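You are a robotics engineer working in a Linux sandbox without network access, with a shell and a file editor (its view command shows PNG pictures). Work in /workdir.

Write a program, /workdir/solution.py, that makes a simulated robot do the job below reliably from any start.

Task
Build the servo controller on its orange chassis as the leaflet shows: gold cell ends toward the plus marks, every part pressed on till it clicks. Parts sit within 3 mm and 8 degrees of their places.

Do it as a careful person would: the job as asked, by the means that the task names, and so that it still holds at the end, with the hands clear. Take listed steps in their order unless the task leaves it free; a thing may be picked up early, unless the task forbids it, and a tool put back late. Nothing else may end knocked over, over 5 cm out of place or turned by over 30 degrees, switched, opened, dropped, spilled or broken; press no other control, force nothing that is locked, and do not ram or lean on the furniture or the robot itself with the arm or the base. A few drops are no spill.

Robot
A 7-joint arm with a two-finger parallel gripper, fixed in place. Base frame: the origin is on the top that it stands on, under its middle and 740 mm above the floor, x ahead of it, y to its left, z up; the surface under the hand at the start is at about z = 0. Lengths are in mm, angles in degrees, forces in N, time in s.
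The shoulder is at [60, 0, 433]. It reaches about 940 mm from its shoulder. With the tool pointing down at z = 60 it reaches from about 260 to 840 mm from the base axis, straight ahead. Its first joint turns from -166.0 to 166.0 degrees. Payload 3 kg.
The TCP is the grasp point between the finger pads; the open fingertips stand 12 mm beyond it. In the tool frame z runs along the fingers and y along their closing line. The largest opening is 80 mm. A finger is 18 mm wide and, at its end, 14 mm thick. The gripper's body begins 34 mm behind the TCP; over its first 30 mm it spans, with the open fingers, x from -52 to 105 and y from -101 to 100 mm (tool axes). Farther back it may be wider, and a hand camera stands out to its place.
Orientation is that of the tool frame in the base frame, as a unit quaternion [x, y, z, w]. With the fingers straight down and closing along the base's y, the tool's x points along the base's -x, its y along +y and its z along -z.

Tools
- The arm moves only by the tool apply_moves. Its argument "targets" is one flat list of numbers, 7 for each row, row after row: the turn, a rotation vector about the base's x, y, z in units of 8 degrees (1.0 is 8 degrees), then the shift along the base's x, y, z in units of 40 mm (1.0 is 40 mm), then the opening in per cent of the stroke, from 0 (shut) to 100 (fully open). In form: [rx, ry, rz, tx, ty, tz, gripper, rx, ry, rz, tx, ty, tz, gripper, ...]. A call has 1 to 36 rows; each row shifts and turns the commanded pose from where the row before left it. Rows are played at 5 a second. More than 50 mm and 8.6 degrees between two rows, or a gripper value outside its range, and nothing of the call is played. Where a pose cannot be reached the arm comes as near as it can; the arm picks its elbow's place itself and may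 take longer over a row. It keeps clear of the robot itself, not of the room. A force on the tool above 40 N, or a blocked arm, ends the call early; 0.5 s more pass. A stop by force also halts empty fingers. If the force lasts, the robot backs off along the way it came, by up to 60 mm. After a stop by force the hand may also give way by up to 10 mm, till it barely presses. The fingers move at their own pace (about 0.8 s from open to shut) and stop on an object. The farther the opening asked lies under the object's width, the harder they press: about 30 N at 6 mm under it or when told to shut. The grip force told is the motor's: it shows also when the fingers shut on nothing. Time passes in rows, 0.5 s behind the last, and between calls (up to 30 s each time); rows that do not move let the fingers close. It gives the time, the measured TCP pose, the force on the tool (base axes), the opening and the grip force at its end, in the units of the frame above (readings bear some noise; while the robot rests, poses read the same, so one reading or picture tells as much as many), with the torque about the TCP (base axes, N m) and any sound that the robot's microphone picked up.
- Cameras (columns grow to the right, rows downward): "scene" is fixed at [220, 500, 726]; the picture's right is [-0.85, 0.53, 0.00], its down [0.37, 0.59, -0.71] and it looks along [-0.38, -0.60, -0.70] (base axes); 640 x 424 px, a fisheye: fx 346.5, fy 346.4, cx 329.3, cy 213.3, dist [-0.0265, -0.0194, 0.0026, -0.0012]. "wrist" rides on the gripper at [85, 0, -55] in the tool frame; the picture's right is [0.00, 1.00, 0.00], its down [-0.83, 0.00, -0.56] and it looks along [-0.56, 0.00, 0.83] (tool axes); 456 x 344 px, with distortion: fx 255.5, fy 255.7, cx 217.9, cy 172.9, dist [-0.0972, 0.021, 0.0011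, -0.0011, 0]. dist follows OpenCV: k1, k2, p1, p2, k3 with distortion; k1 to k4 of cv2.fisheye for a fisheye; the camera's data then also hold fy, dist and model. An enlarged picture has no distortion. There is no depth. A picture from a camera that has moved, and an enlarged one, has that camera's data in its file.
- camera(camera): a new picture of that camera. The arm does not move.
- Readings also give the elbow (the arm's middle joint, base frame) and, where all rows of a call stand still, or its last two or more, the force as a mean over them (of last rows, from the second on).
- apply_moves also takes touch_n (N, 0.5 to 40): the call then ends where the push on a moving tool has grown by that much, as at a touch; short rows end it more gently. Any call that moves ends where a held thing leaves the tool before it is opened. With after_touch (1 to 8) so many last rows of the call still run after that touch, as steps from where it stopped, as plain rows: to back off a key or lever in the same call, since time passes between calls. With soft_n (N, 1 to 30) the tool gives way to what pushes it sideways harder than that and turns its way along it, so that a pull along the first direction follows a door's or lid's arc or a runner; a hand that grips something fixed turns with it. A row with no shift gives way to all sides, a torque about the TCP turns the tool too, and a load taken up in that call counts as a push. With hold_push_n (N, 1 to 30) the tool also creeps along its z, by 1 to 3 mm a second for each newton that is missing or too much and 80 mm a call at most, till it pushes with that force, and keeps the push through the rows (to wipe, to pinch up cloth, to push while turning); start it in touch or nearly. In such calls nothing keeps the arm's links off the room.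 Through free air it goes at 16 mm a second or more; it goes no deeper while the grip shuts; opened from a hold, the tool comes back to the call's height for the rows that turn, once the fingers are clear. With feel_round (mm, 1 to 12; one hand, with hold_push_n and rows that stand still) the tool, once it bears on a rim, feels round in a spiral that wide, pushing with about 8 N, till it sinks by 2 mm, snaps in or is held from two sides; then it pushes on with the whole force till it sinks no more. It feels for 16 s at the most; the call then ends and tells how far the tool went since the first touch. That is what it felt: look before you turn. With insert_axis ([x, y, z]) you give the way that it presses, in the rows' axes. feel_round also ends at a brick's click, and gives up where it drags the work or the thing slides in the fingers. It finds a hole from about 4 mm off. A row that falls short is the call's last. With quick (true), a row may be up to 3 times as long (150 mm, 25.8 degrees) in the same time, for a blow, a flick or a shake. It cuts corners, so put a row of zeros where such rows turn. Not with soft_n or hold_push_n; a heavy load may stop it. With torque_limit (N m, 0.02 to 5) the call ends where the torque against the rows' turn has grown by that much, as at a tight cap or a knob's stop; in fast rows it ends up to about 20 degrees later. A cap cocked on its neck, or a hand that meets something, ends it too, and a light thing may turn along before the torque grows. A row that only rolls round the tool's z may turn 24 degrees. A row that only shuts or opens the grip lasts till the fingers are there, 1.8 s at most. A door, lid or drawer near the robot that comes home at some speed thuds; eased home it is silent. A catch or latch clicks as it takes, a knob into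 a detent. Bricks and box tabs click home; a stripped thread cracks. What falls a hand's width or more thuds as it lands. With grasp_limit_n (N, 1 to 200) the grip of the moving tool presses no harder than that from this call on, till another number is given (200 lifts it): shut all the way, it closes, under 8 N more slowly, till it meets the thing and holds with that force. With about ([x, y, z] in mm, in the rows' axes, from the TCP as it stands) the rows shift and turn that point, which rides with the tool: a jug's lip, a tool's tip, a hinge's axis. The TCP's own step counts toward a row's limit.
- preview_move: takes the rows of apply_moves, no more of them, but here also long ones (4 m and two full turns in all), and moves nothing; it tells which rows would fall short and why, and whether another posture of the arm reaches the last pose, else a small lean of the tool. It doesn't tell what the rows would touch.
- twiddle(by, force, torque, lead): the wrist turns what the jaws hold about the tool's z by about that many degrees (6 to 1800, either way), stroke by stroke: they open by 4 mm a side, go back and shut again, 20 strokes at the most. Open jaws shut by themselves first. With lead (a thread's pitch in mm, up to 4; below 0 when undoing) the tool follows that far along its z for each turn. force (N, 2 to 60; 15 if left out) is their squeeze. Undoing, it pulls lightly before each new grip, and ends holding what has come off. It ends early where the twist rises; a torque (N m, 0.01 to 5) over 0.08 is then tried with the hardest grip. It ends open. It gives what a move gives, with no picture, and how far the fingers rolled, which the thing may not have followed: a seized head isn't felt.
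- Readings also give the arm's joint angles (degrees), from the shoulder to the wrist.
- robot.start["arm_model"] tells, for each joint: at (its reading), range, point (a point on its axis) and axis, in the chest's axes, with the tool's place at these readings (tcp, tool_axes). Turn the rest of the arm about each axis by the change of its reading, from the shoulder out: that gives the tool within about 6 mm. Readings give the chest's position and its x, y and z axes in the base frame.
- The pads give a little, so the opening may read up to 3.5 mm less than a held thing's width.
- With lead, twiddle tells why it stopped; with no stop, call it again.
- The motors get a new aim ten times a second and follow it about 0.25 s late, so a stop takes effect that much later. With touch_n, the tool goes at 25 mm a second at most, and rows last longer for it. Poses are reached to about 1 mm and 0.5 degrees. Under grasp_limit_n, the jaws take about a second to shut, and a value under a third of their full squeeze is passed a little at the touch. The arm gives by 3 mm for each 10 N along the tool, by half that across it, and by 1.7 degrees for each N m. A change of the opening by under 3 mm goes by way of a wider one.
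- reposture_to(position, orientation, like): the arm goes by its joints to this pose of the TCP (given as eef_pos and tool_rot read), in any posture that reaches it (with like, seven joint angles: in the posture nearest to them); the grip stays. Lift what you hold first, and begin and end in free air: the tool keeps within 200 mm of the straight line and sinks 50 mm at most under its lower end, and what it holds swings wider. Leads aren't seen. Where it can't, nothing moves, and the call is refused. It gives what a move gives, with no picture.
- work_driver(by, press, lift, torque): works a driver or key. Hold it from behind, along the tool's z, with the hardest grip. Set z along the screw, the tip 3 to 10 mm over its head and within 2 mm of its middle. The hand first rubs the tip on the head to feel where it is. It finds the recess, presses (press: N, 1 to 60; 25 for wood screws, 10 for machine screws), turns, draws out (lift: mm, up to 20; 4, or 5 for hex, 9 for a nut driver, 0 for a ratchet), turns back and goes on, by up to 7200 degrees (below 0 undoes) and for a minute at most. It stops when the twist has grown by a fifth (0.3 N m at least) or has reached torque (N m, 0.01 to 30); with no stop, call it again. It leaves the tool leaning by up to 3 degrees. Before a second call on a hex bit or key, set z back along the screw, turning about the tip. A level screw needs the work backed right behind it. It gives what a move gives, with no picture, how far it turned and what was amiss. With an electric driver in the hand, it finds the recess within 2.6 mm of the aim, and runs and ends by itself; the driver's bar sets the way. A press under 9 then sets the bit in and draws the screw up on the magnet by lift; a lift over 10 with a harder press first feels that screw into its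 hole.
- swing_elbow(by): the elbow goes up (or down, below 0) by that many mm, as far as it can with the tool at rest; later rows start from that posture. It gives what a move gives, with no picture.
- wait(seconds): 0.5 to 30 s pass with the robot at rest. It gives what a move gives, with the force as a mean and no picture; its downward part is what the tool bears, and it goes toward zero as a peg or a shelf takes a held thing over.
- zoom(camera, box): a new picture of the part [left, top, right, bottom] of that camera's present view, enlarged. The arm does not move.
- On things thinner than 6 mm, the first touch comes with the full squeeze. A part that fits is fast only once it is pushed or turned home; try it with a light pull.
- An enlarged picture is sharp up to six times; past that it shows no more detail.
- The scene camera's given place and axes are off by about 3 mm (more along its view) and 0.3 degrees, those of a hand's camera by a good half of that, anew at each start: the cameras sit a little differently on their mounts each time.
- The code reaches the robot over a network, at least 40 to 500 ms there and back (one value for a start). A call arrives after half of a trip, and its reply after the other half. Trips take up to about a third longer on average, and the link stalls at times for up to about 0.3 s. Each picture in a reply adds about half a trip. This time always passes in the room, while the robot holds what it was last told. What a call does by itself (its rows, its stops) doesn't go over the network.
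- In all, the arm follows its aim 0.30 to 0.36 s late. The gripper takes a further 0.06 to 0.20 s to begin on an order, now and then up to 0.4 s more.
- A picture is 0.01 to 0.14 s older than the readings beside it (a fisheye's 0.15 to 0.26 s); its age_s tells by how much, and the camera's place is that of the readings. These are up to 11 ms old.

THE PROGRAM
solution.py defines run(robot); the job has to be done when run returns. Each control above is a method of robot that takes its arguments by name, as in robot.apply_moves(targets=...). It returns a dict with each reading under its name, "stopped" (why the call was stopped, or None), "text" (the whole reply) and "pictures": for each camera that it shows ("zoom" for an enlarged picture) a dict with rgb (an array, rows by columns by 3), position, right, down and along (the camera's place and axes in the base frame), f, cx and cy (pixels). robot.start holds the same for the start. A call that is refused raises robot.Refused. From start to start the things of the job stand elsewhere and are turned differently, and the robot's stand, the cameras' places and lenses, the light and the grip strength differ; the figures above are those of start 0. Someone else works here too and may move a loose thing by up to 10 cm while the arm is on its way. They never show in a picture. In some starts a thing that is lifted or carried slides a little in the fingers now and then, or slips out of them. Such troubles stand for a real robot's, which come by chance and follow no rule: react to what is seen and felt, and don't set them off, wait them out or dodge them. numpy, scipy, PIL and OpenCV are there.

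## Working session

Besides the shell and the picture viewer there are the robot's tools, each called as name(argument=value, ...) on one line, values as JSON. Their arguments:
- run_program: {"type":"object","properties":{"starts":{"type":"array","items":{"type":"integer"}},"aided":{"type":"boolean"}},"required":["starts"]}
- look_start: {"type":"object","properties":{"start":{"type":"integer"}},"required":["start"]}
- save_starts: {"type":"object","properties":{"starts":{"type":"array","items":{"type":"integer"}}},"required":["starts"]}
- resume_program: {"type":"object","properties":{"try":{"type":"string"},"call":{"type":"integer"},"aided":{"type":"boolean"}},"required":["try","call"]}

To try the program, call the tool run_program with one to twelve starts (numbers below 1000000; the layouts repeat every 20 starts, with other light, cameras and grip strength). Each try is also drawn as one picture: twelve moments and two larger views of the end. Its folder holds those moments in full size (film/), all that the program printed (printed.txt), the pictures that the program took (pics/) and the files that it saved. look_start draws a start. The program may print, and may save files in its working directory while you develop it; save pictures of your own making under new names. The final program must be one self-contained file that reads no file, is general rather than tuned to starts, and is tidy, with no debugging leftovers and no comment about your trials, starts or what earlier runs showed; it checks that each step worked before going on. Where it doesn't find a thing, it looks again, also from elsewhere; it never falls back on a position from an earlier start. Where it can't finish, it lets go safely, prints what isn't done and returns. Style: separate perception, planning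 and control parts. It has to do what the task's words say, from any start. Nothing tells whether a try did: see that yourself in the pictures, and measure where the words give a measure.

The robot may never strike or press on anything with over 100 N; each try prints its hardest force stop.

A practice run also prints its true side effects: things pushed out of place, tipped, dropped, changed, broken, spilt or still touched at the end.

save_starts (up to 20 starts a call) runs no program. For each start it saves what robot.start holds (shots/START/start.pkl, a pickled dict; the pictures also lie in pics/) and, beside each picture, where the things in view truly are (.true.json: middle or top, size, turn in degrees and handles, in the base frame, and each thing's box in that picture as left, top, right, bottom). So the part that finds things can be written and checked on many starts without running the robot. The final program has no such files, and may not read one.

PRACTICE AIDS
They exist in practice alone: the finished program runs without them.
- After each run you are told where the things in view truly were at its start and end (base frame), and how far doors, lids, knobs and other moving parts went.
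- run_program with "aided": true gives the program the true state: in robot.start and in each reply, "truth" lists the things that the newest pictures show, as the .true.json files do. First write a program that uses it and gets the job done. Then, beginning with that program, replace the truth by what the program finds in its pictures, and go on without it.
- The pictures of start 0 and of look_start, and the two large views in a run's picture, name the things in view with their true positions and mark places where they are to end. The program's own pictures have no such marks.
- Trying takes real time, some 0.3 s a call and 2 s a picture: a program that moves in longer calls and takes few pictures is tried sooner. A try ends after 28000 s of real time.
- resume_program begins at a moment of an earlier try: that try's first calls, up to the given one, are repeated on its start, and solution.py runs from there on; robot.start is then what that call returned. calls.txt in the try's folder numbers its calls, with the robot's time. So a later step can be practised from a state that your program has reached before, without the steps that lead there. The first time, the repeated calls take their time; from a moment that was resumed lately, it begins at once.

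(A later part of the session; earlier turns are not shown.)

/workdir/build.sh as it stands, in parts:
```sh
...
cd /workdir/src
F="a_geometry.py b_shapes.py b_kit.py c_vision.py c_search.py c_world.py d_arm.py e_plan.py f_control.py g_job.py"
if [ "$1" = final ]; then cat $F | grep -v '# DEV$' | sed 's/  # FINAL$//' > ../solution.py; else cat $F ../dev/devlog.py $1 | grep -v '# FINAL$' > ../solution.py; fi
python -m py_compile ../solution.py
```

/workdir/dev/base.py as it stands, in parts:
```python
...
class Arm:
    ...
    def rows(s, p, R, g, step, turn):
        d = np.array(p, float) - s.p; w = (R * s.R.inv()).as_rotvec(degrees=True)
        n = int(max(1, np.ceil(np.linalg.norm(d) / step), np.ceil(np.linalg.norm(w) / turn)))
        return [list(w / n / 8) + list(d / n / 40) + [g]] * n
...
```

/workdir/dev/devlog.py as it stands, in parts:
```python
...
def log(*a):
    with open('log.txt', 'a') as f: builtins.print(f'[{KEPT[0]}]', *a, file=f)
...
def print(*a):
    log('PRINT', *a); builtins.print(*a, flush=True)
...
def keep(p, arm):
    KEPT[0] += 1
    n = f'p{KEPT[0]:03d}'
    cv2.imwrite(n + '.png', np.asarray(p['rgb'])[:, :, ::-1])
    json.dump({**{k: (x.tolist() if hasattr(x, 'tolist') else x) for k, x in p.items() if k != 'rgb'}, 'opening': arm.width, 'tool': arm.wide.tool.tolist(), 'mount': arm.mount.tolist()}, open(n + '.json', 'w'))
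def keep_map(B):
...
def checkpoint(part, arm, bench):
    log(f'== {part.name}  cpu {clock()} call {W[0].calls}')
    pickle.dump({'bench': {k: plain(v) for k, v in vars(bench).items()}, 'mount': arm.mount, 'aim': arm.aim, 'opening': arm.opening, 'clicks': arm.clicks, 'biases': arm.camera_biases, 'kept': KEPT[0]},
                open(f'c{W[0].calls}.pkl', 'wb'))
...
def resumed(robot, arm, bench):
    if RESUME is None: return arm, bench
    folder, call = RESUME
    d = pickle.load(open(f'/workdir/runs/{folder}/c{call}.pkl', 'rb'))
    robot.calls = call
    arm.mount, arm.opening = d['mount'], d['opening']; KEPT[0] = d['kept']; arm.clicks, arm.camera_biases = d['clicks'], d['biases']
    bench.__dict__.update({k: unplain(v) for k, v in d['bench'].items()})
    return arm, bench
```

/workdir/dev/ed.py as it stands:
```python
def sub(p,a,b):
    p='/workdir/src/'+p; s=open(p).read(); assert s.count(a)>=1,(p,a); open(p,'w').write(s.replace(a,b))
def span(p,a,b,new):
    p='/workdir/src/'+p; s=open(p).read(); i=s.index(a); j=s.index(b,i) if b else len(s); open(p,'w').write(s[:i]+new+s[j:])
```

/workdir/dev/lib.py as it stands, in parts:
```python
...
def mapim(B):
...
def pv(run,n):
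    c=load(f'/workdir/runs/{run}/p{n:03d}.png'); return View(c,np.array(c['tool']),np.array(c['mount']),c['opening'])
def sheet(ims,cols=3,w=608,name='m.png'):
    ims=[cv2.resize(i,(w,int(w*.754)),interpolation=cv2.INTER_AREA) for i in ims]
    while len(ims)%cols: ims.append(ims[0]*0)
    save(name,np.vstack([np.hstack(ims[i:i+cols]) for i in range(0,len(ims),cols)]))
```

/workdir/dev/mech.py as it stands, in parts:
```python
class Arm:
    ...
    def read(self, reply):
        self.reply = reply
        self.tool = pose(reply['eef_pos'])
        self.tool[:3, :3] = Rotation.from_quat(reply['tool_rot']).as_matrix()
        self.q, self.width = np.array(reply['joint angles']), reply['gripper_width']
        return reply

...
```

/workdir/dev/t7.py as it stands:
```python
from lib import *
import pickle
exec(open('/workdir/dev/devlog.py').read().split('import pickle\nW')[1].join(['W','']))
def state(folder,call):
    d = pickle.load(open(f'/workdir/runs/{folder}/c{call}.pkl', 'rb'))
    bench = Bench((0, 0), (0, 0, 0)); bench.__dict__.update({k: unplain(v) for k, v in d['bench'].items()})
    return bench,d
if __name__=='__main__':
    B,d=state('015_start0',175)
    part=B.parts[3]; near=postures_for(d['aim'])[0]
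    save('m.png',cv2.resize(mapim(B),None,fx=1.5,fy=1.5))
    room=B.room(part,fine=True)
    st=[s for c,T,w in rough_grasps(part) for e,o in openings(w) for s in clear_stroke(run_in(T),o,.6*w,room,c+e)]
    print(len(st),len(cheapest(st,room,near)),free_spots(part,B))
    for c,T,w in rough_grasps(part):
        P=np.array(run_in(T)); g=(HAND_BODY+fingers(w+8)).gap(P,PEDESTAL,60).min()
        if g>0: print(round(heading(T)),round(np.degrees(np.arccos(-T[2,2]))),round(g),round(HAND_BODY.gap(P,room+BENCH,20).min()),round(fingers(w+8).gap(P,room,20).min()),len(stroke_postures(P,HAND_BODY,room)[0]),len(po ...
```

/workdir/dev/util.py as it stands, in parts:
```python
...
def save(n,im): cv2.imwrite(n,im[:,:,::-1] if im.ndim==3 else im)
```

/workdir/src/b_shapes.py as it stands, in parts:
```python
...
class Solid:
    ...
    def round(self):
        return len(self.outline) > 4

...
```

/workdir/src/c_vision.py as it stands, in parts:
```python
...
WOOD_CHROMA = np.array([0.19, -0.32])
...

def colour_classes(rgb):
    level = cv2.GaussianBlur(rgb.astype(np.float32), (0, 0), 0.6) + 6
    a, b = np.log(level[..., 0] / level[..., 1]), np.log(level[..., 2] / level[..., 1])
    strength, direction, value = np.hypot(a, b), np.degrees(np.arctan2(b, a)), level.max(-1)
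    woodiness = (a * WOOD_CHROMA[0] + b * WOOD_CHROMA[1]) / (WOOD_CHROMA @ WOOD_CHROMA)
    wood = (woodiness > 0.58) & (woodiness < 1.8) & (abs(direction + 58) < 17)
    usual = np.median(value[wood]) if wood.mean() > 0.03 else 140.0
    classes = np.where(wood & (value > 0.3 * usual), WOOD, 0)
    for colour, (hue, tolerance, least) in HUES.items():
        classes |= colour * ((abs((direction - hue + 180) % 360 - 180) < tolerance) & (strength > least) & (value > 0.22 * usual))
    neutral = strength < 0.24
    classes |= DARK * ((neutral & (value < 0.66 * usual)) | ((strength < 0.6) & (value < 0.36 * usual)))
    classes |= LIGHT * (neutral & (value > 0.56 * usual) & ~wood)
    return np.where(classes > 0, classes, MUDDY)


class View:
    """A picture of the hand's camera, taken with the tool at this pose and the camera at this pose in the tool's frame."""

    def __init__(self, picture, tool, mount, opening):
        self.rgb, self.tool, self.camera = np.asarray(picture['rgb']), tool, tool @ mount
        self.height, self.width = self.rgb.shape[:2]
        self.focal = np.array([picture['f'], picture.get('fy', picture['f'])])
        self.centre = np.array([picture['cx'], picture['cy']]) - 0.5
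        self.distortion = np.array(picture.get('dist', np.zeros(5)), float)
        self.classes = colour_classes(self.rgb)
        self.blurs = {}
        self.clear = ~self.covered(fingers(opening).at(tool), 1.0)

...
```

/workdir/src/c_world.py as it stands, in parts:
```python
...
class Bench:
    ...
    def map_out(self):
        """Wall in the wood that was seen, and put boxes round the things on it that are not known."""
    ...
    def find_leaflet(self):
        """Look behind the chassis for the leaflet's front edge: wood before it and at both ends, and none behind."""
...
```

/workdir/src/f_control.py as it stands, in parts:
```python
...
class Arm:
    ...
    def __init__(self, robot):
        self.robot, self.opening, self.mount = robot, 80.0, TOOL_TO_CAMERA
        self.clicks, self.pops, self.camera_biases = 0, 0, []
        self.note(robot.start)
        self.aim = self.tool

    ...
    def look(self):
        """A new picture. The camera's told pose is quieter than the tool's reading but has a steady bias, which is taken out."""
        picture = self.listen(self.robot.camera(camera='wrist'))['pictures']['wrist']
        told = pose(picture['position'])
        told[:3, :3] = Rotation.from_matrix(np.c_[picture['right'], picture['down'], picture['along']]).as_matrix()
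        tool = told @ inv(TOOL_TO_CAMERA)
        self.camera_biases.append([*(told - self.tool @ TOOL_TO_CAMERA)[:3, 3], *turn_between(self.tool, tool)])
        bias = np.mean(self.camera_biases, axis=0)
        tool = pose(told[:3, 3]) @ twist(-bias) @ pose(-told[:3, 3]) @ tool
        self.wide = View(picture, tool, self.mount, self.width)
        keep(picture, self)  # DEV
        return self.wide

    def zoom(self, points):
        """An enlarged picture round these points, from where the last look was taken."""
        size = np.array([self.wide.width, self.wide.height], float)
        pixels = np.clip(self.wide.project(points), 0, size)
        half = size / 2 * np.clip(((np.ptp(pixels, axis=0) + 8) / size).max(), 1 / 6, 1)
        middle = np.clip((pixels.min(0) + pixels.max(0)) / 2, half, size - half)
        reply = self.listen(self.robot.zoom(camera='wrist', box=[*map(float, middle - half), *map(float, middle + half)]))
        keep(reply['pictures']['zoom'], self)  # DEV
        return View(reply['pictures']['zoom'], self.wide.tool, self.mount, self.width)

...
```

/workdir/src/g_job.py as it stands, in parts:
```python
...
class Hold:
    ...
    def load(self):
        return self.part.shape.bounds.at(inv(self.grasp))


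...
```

```bash
cd /workdir/dev; export OMP_NUM_THREADS=1; export PYTHONPATH=.:$PYTHONPATH; head -20 ../runs/035_start46/log.txt | cut -c1-200; python - <<'E'
from t7 import *
B,d=state('035_start46',117)
im=mapim(B)
for f,h in zip(B.strangers.frames,B.strangers.halves): print(f[:2,3].round(),h.round())
print(B.leaflet.frames[:,:3,3])
sheet([im]+[v.rgb for v in B.views[:8]],cols=3,w=600)
E
```

```text
[3] PRINT Could not look at [ 119. -335.]: there is no clear way for the arm
[8] DEV [ 52.5  23.5  -6.2 163.7 -19.2  -7.6  61. ] [ 51.2  23.3  -1.3 164.4  -4.   -7.8  49.1]
[12] DEV [  52.5   23.4   -5.1  164.1  -15.2   -7.7 -122. ] [  51.7   23.4   -1.4  164.4   -3.1   -7.7 -131.3]
[13] chassis [270.2 249.9   0.5] -90.0976458196009 [-0.7  2.1 -3.4] [0.  0.  0.2] 8 [0.85, 0.86, 0.85, 0.77, 0.75, 0.65, 0.73, 0.71]
[13] plus {1: array([ 86., 117.,  79., 110.,  62.,  92.,  66.,  85.]), -1: array([ 7., 10.,  5.,  6., 10., 17., 51., 73.])}
[13] plus {1: array([ 87.,  95.,  75.,  98.,  93., 115., 102.,  44.]), -1: array([ 5.,  4.,  4.,  6.,  5., 41.,  9.,  8.])}
[84] found main board 0.68 [434.2 462.4] -73 T[-3.2  6.6  0.5] yaw -0.6 tilt 0
[84] found display module 0.62 [215.3 435.1] 162 T[0.7 4.9 0.7] yaw -0.3 tilt 0
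[84] found driver module 0.74 [324.5 461.7] 90 T[-1.5 -0.7  0.6] yaw 0.2 tilt 0
[84] found relay 0.92 [330.1 399.6] 85 T[-0.1 -0.6  0.5] yaw -0.5 tilt 0
[84] found terminal block 0.88 [365.3 129.3] 161 T[-0.3 -0.3  0.3] yaw -1.3 tilt 0
[84] found first cell 0.83 [239.1 -15.4] 24 T[1.  0.5 0. ] yaw 0.6 tilt 0
[84] found second cell 0.82 [391.3 295.9] -70 T[-1.2  0.   0. ] yaw 0.9 tilt 0
[84] found hood 0.98 [383.6 -44.5] -78 T[-0.6  0.5  0. ] yaw 0.4 tilt 0
[84] found knob 0.86 [236.6 -97.4] -7 T[-0.6  0.4  0.6] yaw -0.0 tilt 0
[84] found cell rest 0.75 [195.7  70. ] 90 T?
[84] == main board  cpu 19 call 117
[84] PRINT Could not look at [  13. -500.]: there is no clear way for the arm
[86]   seek ['fuse', 'buzzer'] []
[93]   seek ['fuse', 'buzzer'] []
[-319. -658.] [ 34.  19. 140.]
[-230. -722.] [ 27.  57. 140.]
[-256. -652.] [ 52.  46. 140.]
[-238. -583.] [ 19.  28. 140.]
[-139. -832.] [ 34.  37. 140.]
[-151. -772.] [ 28.  49. 140.]
[ -52. -844.] [ 46.  52. 140.]
[ -52. -772.] [ 28.  52. 140.]
[  50. -847.] [ 49.  52. 140.]
[  50. -772.] [ 28.  52. 140.]
[ 128. -847.] [ 49.  28. 140.]
[ 122. -772.] [ 28.  22. 140.]
[ 377. -814.] [ 16.  25. 140.]
[ 356. -772.] [ 28.  46. 140.]
[ 431. -814.] [ 31.  16. 140.]
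[ 449. -772.] [ 28.  49. 140.]
[ 524. -763.] [ 19.  28. 140.]
[ 179. -772.] [ 28.  19. 140.]
[ 206. -808.] [ 10.  10. 140.]
[ 206. -772.] [ 28.  10. 140.]
[ 249. -763.] [ 13.  22. 140.]
[-529. -520.] [ 22.  31. 140.]
[-535. -481.] [ 19.  37. 140.]
[-465. -556.] [ 22.  66. 140.]
[-495. -491.] [  7.  11. 140.]
[-205. -145.] [ 13.   7. 140.]
[-127. -244.] [ 46.  25. 140.]
[-151. -166.] [ 34.  49. 140.]
[ -97. -244.] [ 46.   7. 140.]
[ -97. -166.] [ 34.   7. 140.]
[-685.   83.] [ 19.  19. 140.]
[-685.  104.] [ 19.   4. 140.]
[185. 221.] [13.  7. 47.]
[-115.  254.] [ 16.  13. 140.]
[-94. 260.] [ 22.  10. 140.]
[185. 245.] [ 7.  7. 46.]
[ -7. 254.] [10.  7. 15.]
[  2. 254.] [10.  4.  8.]
[ 83. 269.] [7. 7. 8.]
[185. 278.] [22.  7. 52.]
[185. 317.] [ 19.   7. 104.]
[-31. 284.] [16. 31. 30.]
[-31. 338.] [ 40.  31. 140.]
[  2. 293.] [ 7.  4. 38.]
[ 50. 350.] [ 52.  52. 140.]
[ 62. 440.] [ 40.  40. 140.]
[140. 371.] [ 40.  31. 140.]
[149. 449.] [ 49.  49. 140.]
[158. 539.] [ 43.  40. 140.]
[221. 485.] [13. 13. 30.]
[230. 548.] [52. 34. 45.]
[ 23. 284.] [10. 13. 46.]
[ 71. 317.] [7. 7. 8.]
[131. 320.] [16.  7. 98.]
[182. 365.] [19. 10. 81.]
[-616.  422.] [ 22.  16. 140.]
[-589.  398.] [ 13.   4. 140.]
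[-556.  455.] [ 70.  27. 140.]
[-513.  511.] [ 34.  19. 140.]
[-495.  493.] [  8.   6. 140.]
[-460.  557.] [ 70.  27. 140.]
[-427.  626.] [ 28.  25. 140.]
[-397.  593.] [ 12.   8. 140.]
[-363.  660.] [ 72.  30. 140.]
[-331.  737.] [ 37.  31. 140.]
[-297.  697.] [  8.   6. 140.]
[-267.  766.] [ 70.  34. 140.]
[-241.  830.] [ 34.  43. 140.]
[-172.  857.] [ 61.  27. 140.]
[194. 449.] [7. 4. 8.]
[200. 449.] [ 7.  4. 45.]
[290. 473.] [ 7. 10.  8.]
[302. 473.] [7. 4. 8.]
[269. 491.] [ 7.  7. 15.]
[269. 503.] [7. 7. 8.]
[256. 626.] [19. 12. 21.]
[311. 692.] [10.  7. 15.]
[383. 731.] [ 13.  19. 140.]
[404. 731.] [ 13.   4. 140.]
[[605.82 298.13 113.22]]
```

View /workdir/dev/m.png

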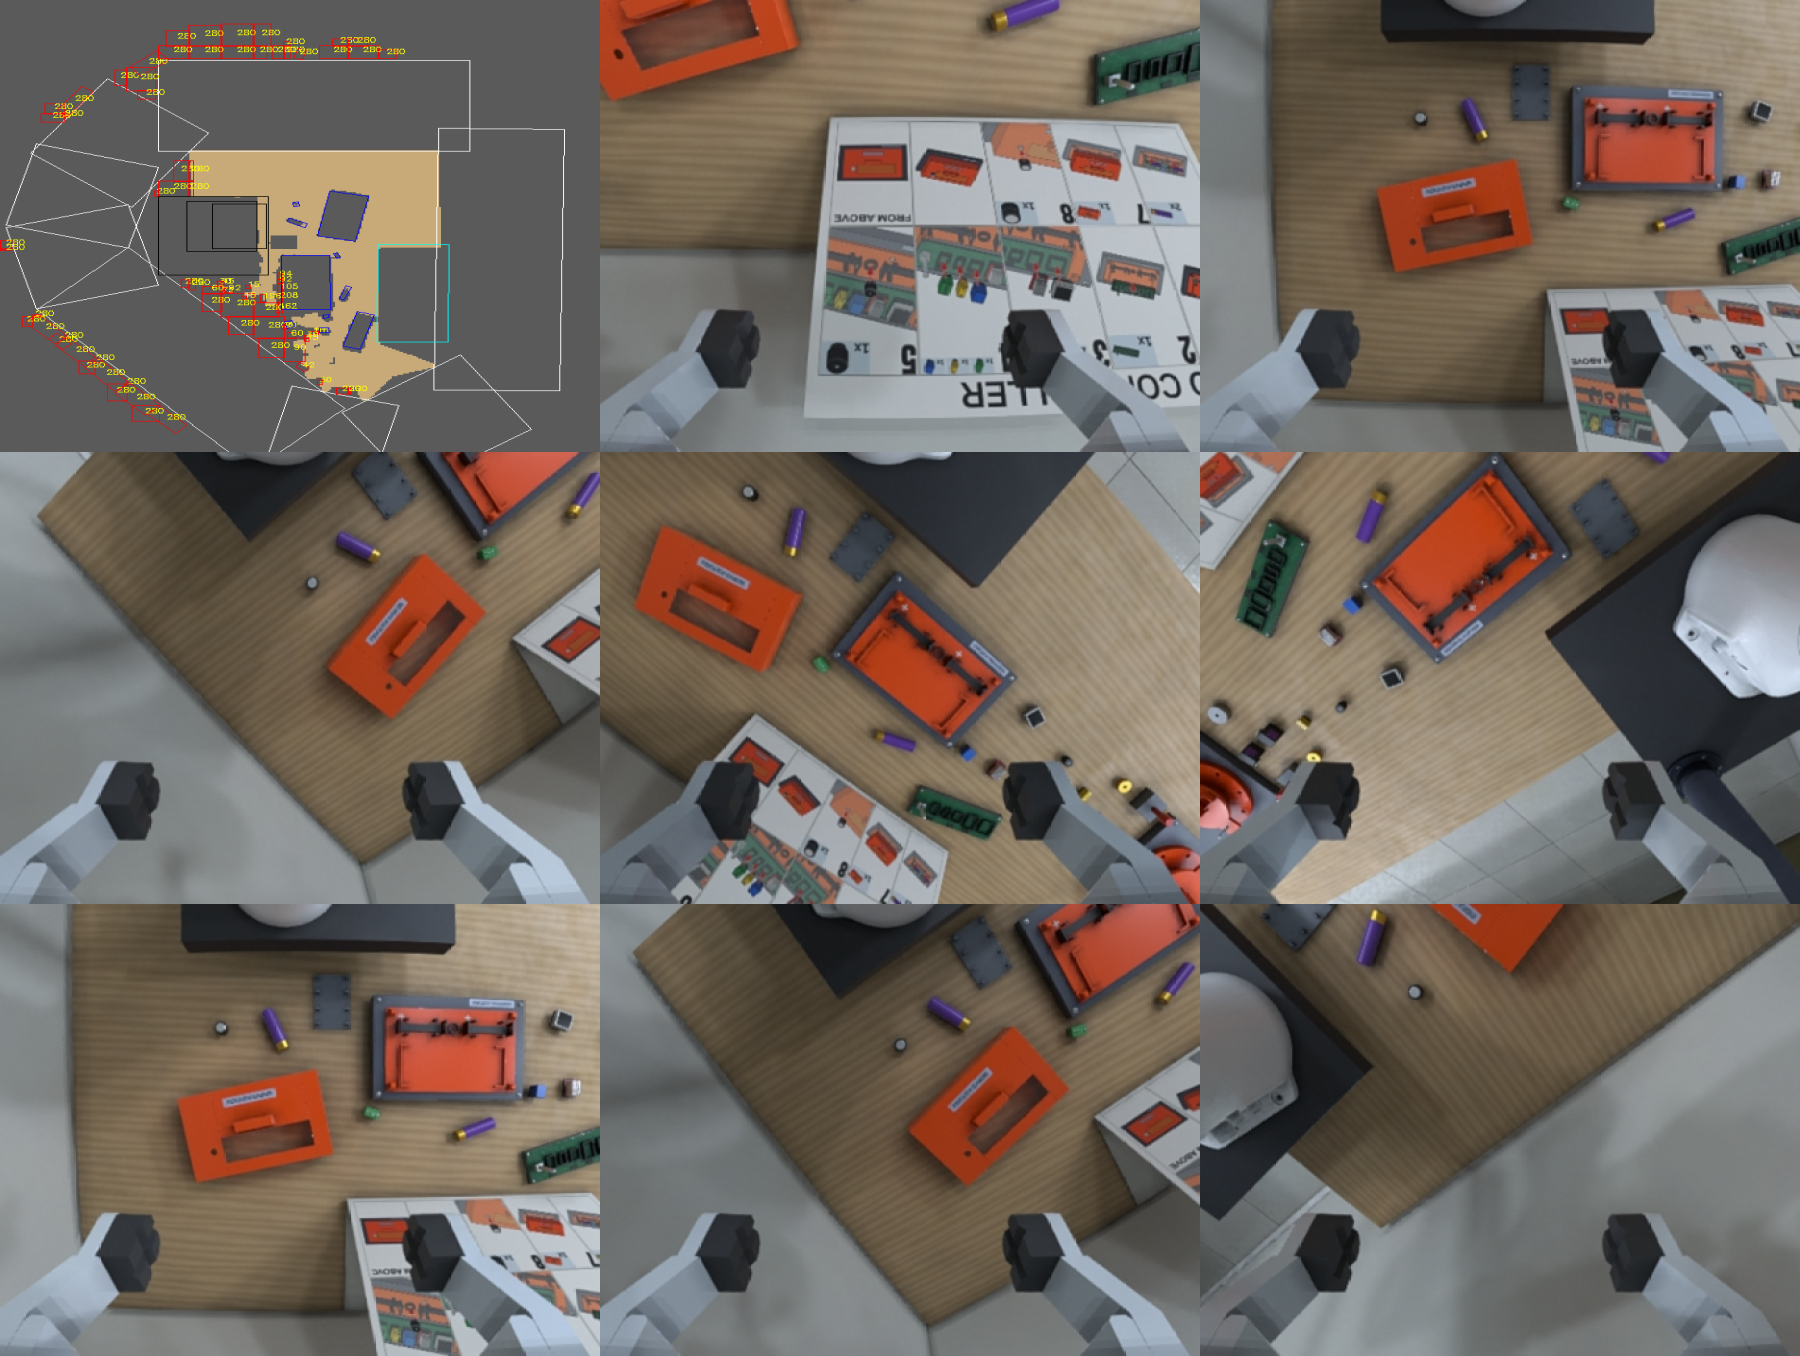

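```bash
cd /workdir/dev; export OMP_NUM_THREADS=1; export PYTHONPATH=.:$PYTHONPATH; cat > t25.py <<'E'
from t7 import *
import glob,os
def last(f):
    c=min(int(os.path.basename(p)[1:-4]) for p in glob.glob(f'/workdir/runs/{f}/c*.pkl')); return state(f,c)
def chroma(rgb):
    level = cv2.GaussianBlur(rgb.astype(np.float32), (0, 0), 0.6) + 6
    return np.log(level[..., 0] / level[..., 1]), np.log(level[..., 2] / level[..., 1]), level.max(-1)
if __name__=='__main__':
    B,d=last('035_start46')
    for k,pts in ((3,[(380,150),(420,120),(330,200),(300,280),(100,200),(430,20),(50,300)]),(4,[(150,220),(100,290),(200,190),(250,310),(200,20)]),(0,[(100,300),(300,100),(100,150)])):
        a,b,v=chroma(B.views[k].rgb)
        for x,y in pts:
            s=np.s_[y-4:y+5,x-4:x+5]; A,Bb=a[s].mean(),b[s].mean()
            print(k,x,y,'a %.2f b %.2f v %.0f woodiness %.2f dir %.0f'%(A,Bb,v[s].mean(),(A*.19-Bb*.32)/(.19**2+.32**2),np.degrees(np.arctan2(Bb,A))))
    ims=[]
    fs=sorted(glob.glob('/workdir/runs/02[89]_*')+glob.glob('/workdir/runs/03[45]_*'))
    for f in fs:
        B,d=last(os.path.basename(f)); im=np.zeros((200,200,3),np.uint8)
        for V in B.views:
            a,b,v=chroma(V.rgb); m=(v>90)&(V.clear>0)
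            h=np.histogram2d(-b[m]*200+50,a[m]*200+50,bins=200,range=[[0,200],[0,200]])[0]
            im[...,1]=np.maximum(im[...,1],np.clip(np.log1p(h)*45,0,255))
        im[50,:,0]=im[:,50,0]=200
        for w in (.3,.58): cv2.circle(im,(int(50+.19*w*200),int(50+.32*w*200)),2,(255,0,255),-1)
        cv2.putText(im,f[-2:],(150,20),0,.6,(255,255,255)); ims.append(im)
    while len(ims)%8: ims.append(ims[0]*0)
    save('m.png',np.vstack([np.hstack(ims[i:i+8]) for i in range(0,len(ims),8)]))
E
python t25.py
```

```text
3 380 150 a 0.09 b -0.14 v 164 woodiness 0.45 dir -59
3 420 120 a 0.09 b -0.14 v 169 woodiness 0.45 dir -59
3 330 200 a -0.06 b 0.06 v 71 woodiness -0.21 dir 134
3 300 280 a -0.35 b -0.17 v 80 woodiness -0.10 dir -155
3 100 200 a 0.14 b -0.25 v 104 woodiness 0.76 dir -62
3 430 20 a -0.04 b 0.02 v 170 woodiness -0.10 dir 157
3 50 300 a -0.07 b 0.08 v 118 woodiness -0.29 dir 131
4 150 220 a 0.08 b -0.14 v 167 woodiness 0.45 dir -59
4 100 290 a -0.07 b 0.08 v 117 woodiness -0.28 dir 129
4 200 190 a 0.09 b -0.16 v 157 woodiness 0.50 dir -60
4 250 310 a -0.05 b 0.01 v 139 woodiness -0.09 dir 166
4 200 20 a 0.04 b -0.05 v 81 woodiness 0.16 dir -49
0 100 300 a -0.03 b 0.01 v 134 woodiness -0.07 dir 161
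0 300 100 a 0.21 b -0.08 v 142 woodiness 0.46 dir -21
0 100 150 a 0.13 b -0.24 v 126 woodiness 0.73 dir -61
```

View /workdir/dev/m.png

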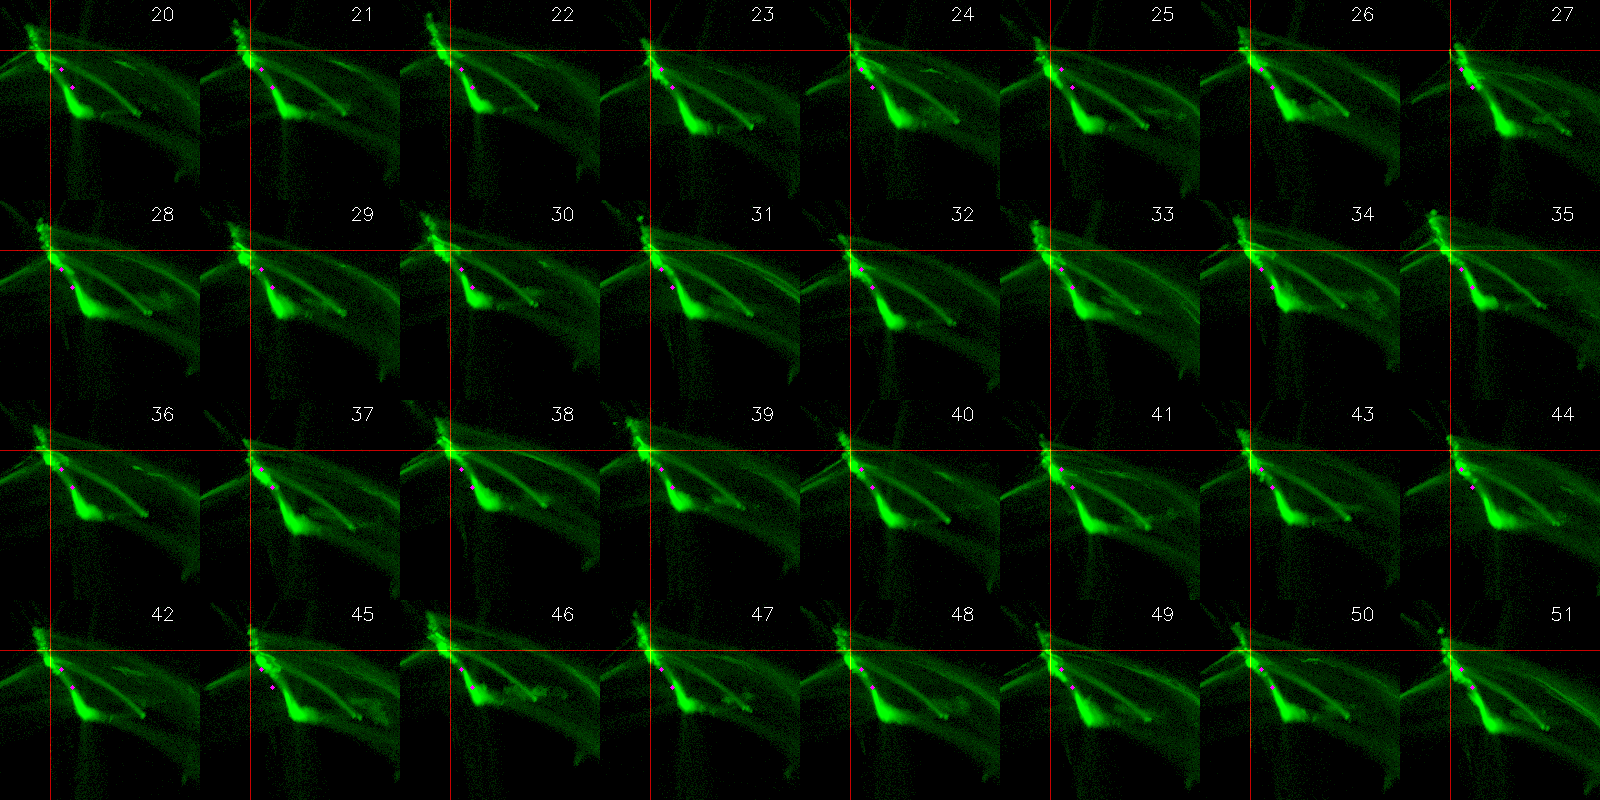

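```bash
cd /workdir/dev; export OMP_NUM_THREADS=1; export PYTHONPATH=.:$PYTHONPATH; cat > t26.py <<'E'
from t25 import *
def hist(rgb):
    a,b,v=chroma(rgb); m=v>70
    return np.histogram2d(a[m],b[m],bins=(30,30),range=[[.05,.35],[-.48,-.18]])[0]
def mode(h):
    h=cv2.GaussianBlur(h,(0,0),1.5); i,j=np.unravel_index(h.argmax(),h.shape); return np.array([.055+.01*i,-.475+.01*j])
fs=sorted(glob.glob('/workdir/runs/02[89]_*')+glob.glob('/workdir/runs/03[45]_*'))
tot=np.zeros(120); rows=[]
for f in fs:
    B,d=last(os.path.basename(f)); H=[hist(V.rgb) for V in B.views]; m=mode(sum(H))
    print(f[-2:],m,[ (100*(mode(sum(H[:k]))-m)).round().astype(int).tolist() for k in (1,2,3,6)])
    h=0
    for V in B.views:
        a,b,v=chroma(V.rgb); a=a-m[0]+.19; b=b-m[1]-.32; w=(a*.19-b*.32)/(.19**2+.32**2); off=(a*.32+b*.19)/np.hypot(.19,.32)
        h=h+np.histogram(w[(v>70)&(abs(off)<.05)&(V.clear>0)],bins=120,range=(-.2,1.0))[0]
    rows.append(h)
im=np.clip(np.log1p(np.array(rows))*40-180,0,255).astype(np.uint8); im=cv2.resize(im,None,fx=10,fy=12,interpolation=cv2.INTER_NEAREST); im=np.dstack([im]*3)
for w in np.arange(-.2,1,.1): cv2.putText(im,f'{w:.1f}',(int((w+.2)*1000),12),0,.45,(255,0,0)); im[:,int(round((w+.2)*1000)),0]=255
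save('m.png',im)
E
python t26.py
```

```text
20 [ 0.12 -0.29] [[0, 0], [0, 0], [0, 0], [0, 0]]
21 [ 0.17 -0.29] [[0, 0], [0, 0], [0, 0], [0, 0]]
22 [ 0.14 -0.27] [[0, 0], [0, 0], [0, 0], [0, 0]]
23 [ 0.2  -0.35] [[-2, 4], [-2, 4], [-2, 4], [0, 0]]
24 [ 0.23 -0.33] [[-1, 0], [-1, 0], [0, -1], [0, 0]]
25 [ 0.17 -0.35] [[1, 0], [1, -1], [1, -1], [0, 0]]
26 [ 0.18 -0.3 ] [[0, 0], [0, 0], [0, 0], [0, 0]]
27 [ 0.27 -0.38] [[0, -1], [0, -1], [0, -1], [0, 0]]
28 [ 0.18 -0.29] [[-1, 1], [-1, 1], [0, 1], [0, 1]]
29 [ 0.14 -0.28] [[-3, 7], [-1, 2], [1, 0], [0, 0]]
30 [ 0.11 -0.24] [[-1, 1], [-1, 0], [0, 0], [0, 0]]
31 [ 0.17 -0.27] [[-2, 5], [-1, 2], [-1, 3], [0, 0]]
32 [ 0.2  -0.33] [[0, 0], [0, 0], [0, 0], [0, 0]]
33 [ 0.15 -0.29] [[-1, 1], [-1, 1], [0, 0], [0, 0]]
34 [ 0.17 -0.27] [[-2, 1], [-1, 0], [-1, 0], [-1, 0]]
35 [ 0.14 -0.24] [[0, 0], [0, 0], [0, 0], [0, 0]]
36 [ 0.17 -0.29] [[-1, 0], [0, -1], [0, 0], [0, 0]]
37 [ 0.23 -0.38] [[0, 0], [0, 0], [0, 0], [0, 0]]
38 [ 0.14 -0.21] [[-1, 3], [-1, 3], [-1, 3], [-1, 3]]
39 [ 0.14 -0.26] [[-1, 0], [-1, 1], [0, 0], [0, 0]]
40 [ 0.2  -0.33] [[-1, 1], [-1, 1], [0, 0], [0, 0]]
41 [ 0.2  -0.36] [[1, -1], [0, 0], [0, 0], [0, 0]]
43 [ 0.17 -0.31] [[-2, 5], [-1, 2], [-2, 5], [0, 0]]
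44 [ 0.23 -0.34] [[-1, 0], [0, 0], [0, 0], [0, 0]]
42 [ 0.17 -0.3 ] [[0, 0], [0, 0], [0, 0], [0, 0]]
45 [ 0.23 -0.31] [[-2, 1], [-1, 0], [0, 0], [0, 0]]
46 [ 0.14 -0.23] [[0, 0], [0, 0], [0, 0], [0, 0]]
47 [ 0.17 -0.27] [[0, 0], [0, 0], [0, 0], [0, 0]]
48 [ 0.17 -0.31] [[-1, 1], [-1, 1], [0, 0], [0, 0]]
49 [ 0.18 -0.32] [[0, 0], [0, 0], [0, 0], [0, 0]]
50 [ 0.17 -0.3 ] [[0, 1], [0, 0], [0, 0], [0, 0]]
51 [ 0.17 -0.3 ] [[-2, 5], [-1, 3], [-1, 3], [-1, 3]]
```

View /workdir/dev/m.png

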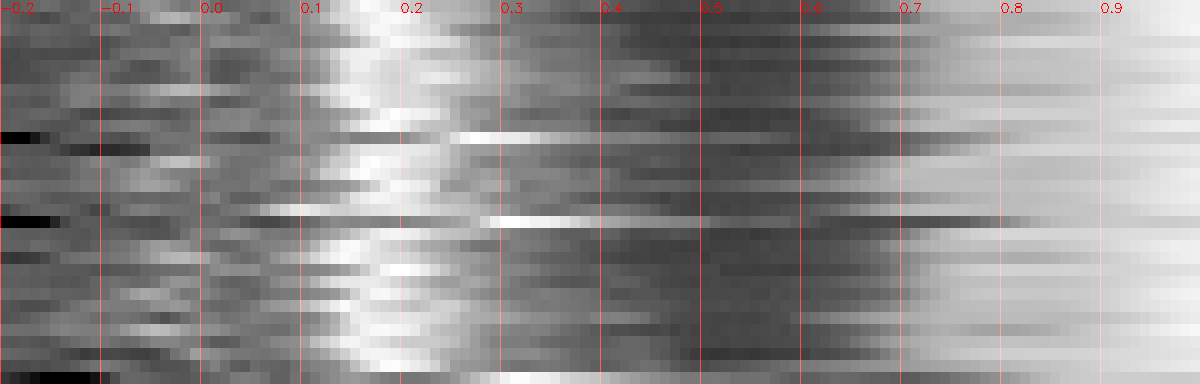

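```bash
cd /workdir/dev; export OMP_NUM_THREADS=1; export PYTHONPATH=.:$PYTHONPATH; sed -i 's/h=cv2.GaussianBlur(h,(0,0),1.5);/h=cv2.GaussianBlur(h,(0,0),1.2)*np.exp(-np.arange(30)\/4);/' t26.py; python t26.py | awk '{printf "%s | ", $0} NR%2==0{print ""}'
```

```text
20 [ 0.14 -0.3 ] [[-1, 0], [-1, 0], [0, 0], [0, 0]] | 21 [ 0.17 -0.3 ] [[0, 0], [0, 0], [0, 0], [0, 0]] | 
22 [ 0.14 -0.27] [[0, -1], [0, 0], [0, 0], [0, 0]] | 23 [ 0.2  -0.38] [[0, 1], [0, 1], [0, 0], [0, 0]] | 
24 [ 0.23 -0.35] [[0, 0], [0, 0], [0, 0], [0, 0]] | 25 [ 0.17 -0.38] [[0, 0], [0, 0], [0, 0], [0, 0]] | 
26 [ 0.2  -0.32] [[0, 1], [0, 0], [0, 0], [0, 0]] | 27 [ 0.28 -0.39] [[-1, 0], [0, 0], [0, 0], [0, 0]] | 
28 [ 0.2 -0.3] [[-2, 1], [-1, 0], [-1, 0], [-1, 0]] | 29 [ 0.14 -0.3 ] [[0, 1], [0, 1], [0, 0], [0, 0]] | 
30 [ 0.11 -0.26] [[0, 0], [0, 0], [0, 0], [0, 0]] | 31 [ 0.2  -0.31] [[1, 0], [0, 1], [1, 0], [0, 0]] | 
32 [ 0.2  -0.35] [[-1, 0], [-1, 1], [0, 0], [-1, 0]] | 33 [ 0.17 -0.31] [[-2, 2], [-1, 1], [-1, 1], [-1, 1]] | 
34 [ 0.17 -0.27] [[-2, 1], [-1, 0], [0, 0], [0, 0]] | 35 [ 0.14 -0.26] [[1, -1], [1, -1], [1, -1], [0, 0]] | 
36 [ 0.17 -0.3 ] [[0, -1], [0, -1], [0, -1], [0, 0]] | 37 [ 0.23 -0.39] [[1, 0], [0, 0], [0, 0], [0, 0]] | 
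38 [ 0.18 -0.27] [[-12, -16], [0, 0], [0, 0], [0, 0]] | 39 [ 0.14 -0.27] [[0, 0], [0, 1], [0, 0], [0, 0]] | 
40 [ 0.2  -0.34] [[0, 0], [0, 0], [0, 0], [0, 0]] | 41 [ 0.2  -0.38] [[1, 0], [1, -1], [1, -1], [0, 0]] | 
43 [ 0.18 -0.33] [[0, 1], [0, 1], [0, 1], [0, 0]] | 44 [ 0.23 -0.36] [[-2, 1], [0, 0], [0, 0], [0, 0]] | 
42 [ 0.17 -0.31] [[0, 0], [0, 0], [0, 0], [0, 0]] | 45 [ 0.23 -0.32] [[-1, 0], [0, 0], [0, 0], [0, 0]] | 
46 [ 0.14 -0.24] [[0, 0], [0, 0], [0, 0], [0, 0]] | 47 [ 0.17 -0.27] [[0, 0], [0, 0], [0, 0], [0, 0]] | 
48 [ 0.17 -0.32] [[-2, 1], [-1, 0], [0, 0], [0, 0]] | 49 [ 0.18 -0.33] [[1, -1], [0, 0], [1, -1], [0, 0]] | 
50 [ 0.17 -0.31] [[0, 1], [0, 0], [0, -1], [0, 0]] | 51 [ 0.2  -0.39] [[1, 0], [1, 0], [1, 0], [0, 0]] | 
```

View /workdir/dev/m.png

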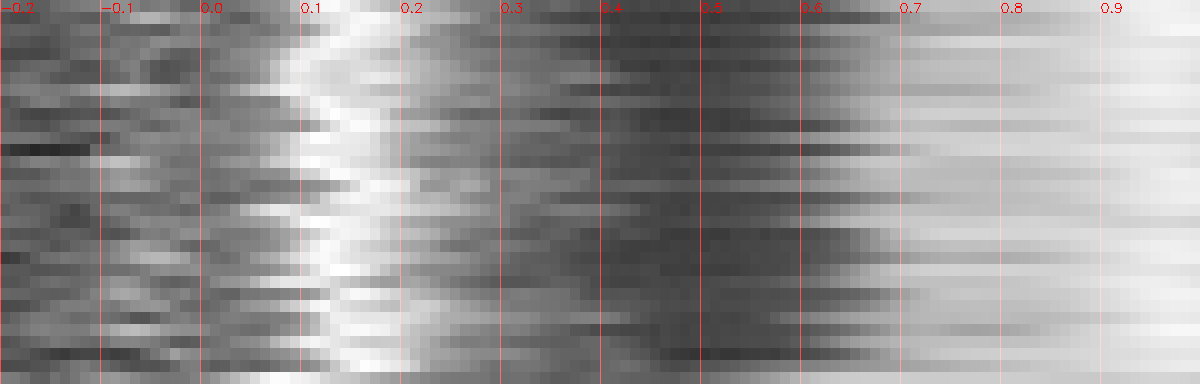

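```bash
cd /workdir/dev; export OMP_NUM_THREADS=1; export PYTHONPATH=.:$PYTHONPATH; python - <<'E'
from ed import *
span('c_vision.py',"def colour_classes(rgb):","    usual = np.median",'''def chroma(rgb):
    """Per pixel, log(red / green), log(blue / green) and the brightness."""
    level = cv2.GaussianBlur(np.asarray(rgb, np.float32), (0, 0), 0.6) + 6
    return np.log(level[..., 0] / level[..., 1]), np.log(level[..., 2] / level[..., 1]), level.max(-1)


class WhiteBalance:
    """Learns the camera's colour cast from the deepest common shade of the bench's wood; glare makes the wood paler."""
    CASTS = np.linspace(-0.17, 0.17, 35)

    def __init__(self):
        self.counts = np.zeros((len(self.CASTS) - 1,) * 2)

    def learn(self, rgb):
        a, b, value = chroma(rgb)
        self.counts += np.histogram2d(a[value > 70] - WOOD_CHROMA[0], b[value > 70] - WOOD_CHROMA[1], self.CASTS)[0]

    @property
    def cast(self):
        counts = cv2.GaussianBlur(self.counts, (0, 0), 1.2)
        merit = counts * (counts > 0.1 * counts.max()) * np.exp(-self.CASTS[1:] / 0.04)
        return self.CASTS[list(np.unravel_index(merit.argmax(), merit.shape))] + 0.005


def colour_classes(rgb, cast):
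    a, b, value = chroma(rgb)
    a, b = a - cast[0], b - cast[1]
    strength, direction = np.hypot(a, b), np.degrees(np.arctan2(b, a))
    woodiness = (a * WOOD_CHROMA[0] + b * WOOD_CHROMA[1]) / (WOOD_CHROMA @ WOOD_CHROMA)
    wood = (woodiness > 0.53) & (woodiness < 1.8) & (abs(direction + 58) < 17)
''')
sub('c_vision.py',"def __init__(self, picture, tool, mount, opening):","def __init__(self, picture, tool, mount, opening, cast):")
sub('c_vision.py',"colour_classes(self.rgb)","colour_classes(self.rgb, cast)")
sub('f_control.py',"self.wide = View(picture, tool, self.mount, self.width)","self.balance.learn(picture['rgb'])\n        self.wide = View(picture, tool, self.mount, self.width, self.balance.cast)")
sub('f_control.py',"self.wide.tool, self.mount, self.width)","self.wide.tool, self.mount, self.width, self.balance.cast)")
sub('f_control.py',"self.clicks, self.pops, self.camera_biases = 0, 0, []","self.clicks, self.pops, self.camera_biases, self.balance = 0, 0, [], WhiteBalance()")
s=open('lib.py').read()
s=s.replace("return View(c,np.array(c['tool']),np.array(c['mount']),c['opening'])","return View(c,np.array(c['tool']),np.array(c['mount']),c['opening'],c.get('cast') or cast_of(run))")
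s+='''
import functools
@functools.cache
def cast_of(run):
    w=WhiteBalance()
    for n in range(1,7): w.learn(load(f'/workdir/runs/{run}/p{n:03d}.png')['rgb'])
    return w.cast
'''
open('lib.py','w').write(s)
s=open('devlog.py').read()
s=s.replace("'opening': arm.width,","'cast': arm.balance.cast.tolist(), 'opening': arm.width,").replace("'biases': arm.camera_biases,","'biases': arm.camera_biases, 'shades': arm.balance.counts,")
s=s.replace("    robot.calls = call\n","    robot.calls = call\n    for v in d['bench']['views'][1]: arm.balance.learn(v[1]['rgb'])\n")
s=s.replace("arm.clicks, arm.camera_biases = d['clicks'], d['biases']","arm.camera_biases = d['biases']")
open('devlog.py','w').write(s)
E
cat > t27.py <<'E'
from t25 import *
fs=sorted(glob.glob('/workdir/runs/02[89]_*')+glob.glob('/workdir/runs/03[45]_*')); ims=[]
for f in fs:
    B,d=last(os.path.basename(f)); w=WhiteBalance(); cs=[]
    for V in B.views:
        w.learn(V.rgb); cs.append(w.cast); V.classes=colour_classes(V.rgb,w.cast); V.clear=V.clear>0
    print(f[-2:],cs[-1],abs(np.array(cs)-cs[-1]).max().round(2),end=' | ')
    B.map_out(); B.find_leaflet(); B.map_out(); im=mapim(B)[60:640,130:580].copy(); cv2.putText(im,f[-2:],(5,30),0,1,(255,255,255),2); ims.append(cv2.resize(im,None,fx=.52,fy=.52,interpolation=cv2.INTER_AREA))
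while len(ims)%8: ims.append(ims[0]*0)
save('m.png',np.vstack([np.hstack(ims[i:i+8]) for i in range(0,len(ims),8)]))
E
python t27.py
```

```text
20 [-0.06  0.01] 0.01 | 21 [-0.02  0.01] 0.0 | 22 [-0.06  0.04] 0.01 | 23 [ 0.01 -0.06] 0.01 | 24 [ 0.04 -0.04] 0.0 | 25 [-0.02 -0.06] 0.0 | 26 [ 0.01 -0.01] 0.01 | 27 [ 0.08 -0.08] 0.01 | 28 [0.01 0.01] 0.02 | 29 [-0.05  0.01] 0.01 | 30 [-0.08  0.07] 0.0 | 31 [0.01 0.01] 0.01 | 32 [ 0.01 -0.04] 0.01 | 33 [-0.02  0.01] 0.02 | 34 [-0.02  0.04] 0.02 | 35 [-0.05  0.07] 0.01 | 36 [-0.02  0.01] 0.01 | 37 [ 0.03 -0.07] 0.01 | 38 [-0.01  0.04] 0.01 | 39 [-0.06  0.04] 0.01 | 40 [ 0.01 -0.02] 0.0 | 41 [ 0.01 -0.06] 0.01 | 43 [-0.01 -0.02] 0.01 | 44 [ 0.04 -0.05] 0.02 | 42 [-0.02  0.01] 0.01 | 45 [ 0.04 -0.01] 0.01 | 46 [-0.06  0.07] 0.0 | 47 [-0.02  0.04] 0.0 | 48 [-0.02 -0.01] 0.02 | 49 [-0.01 -0.02] 0.01 | 50 [-0.02  0.01] 0.01 | 51 [ 0.01 -0.07] 0.01 | 
```

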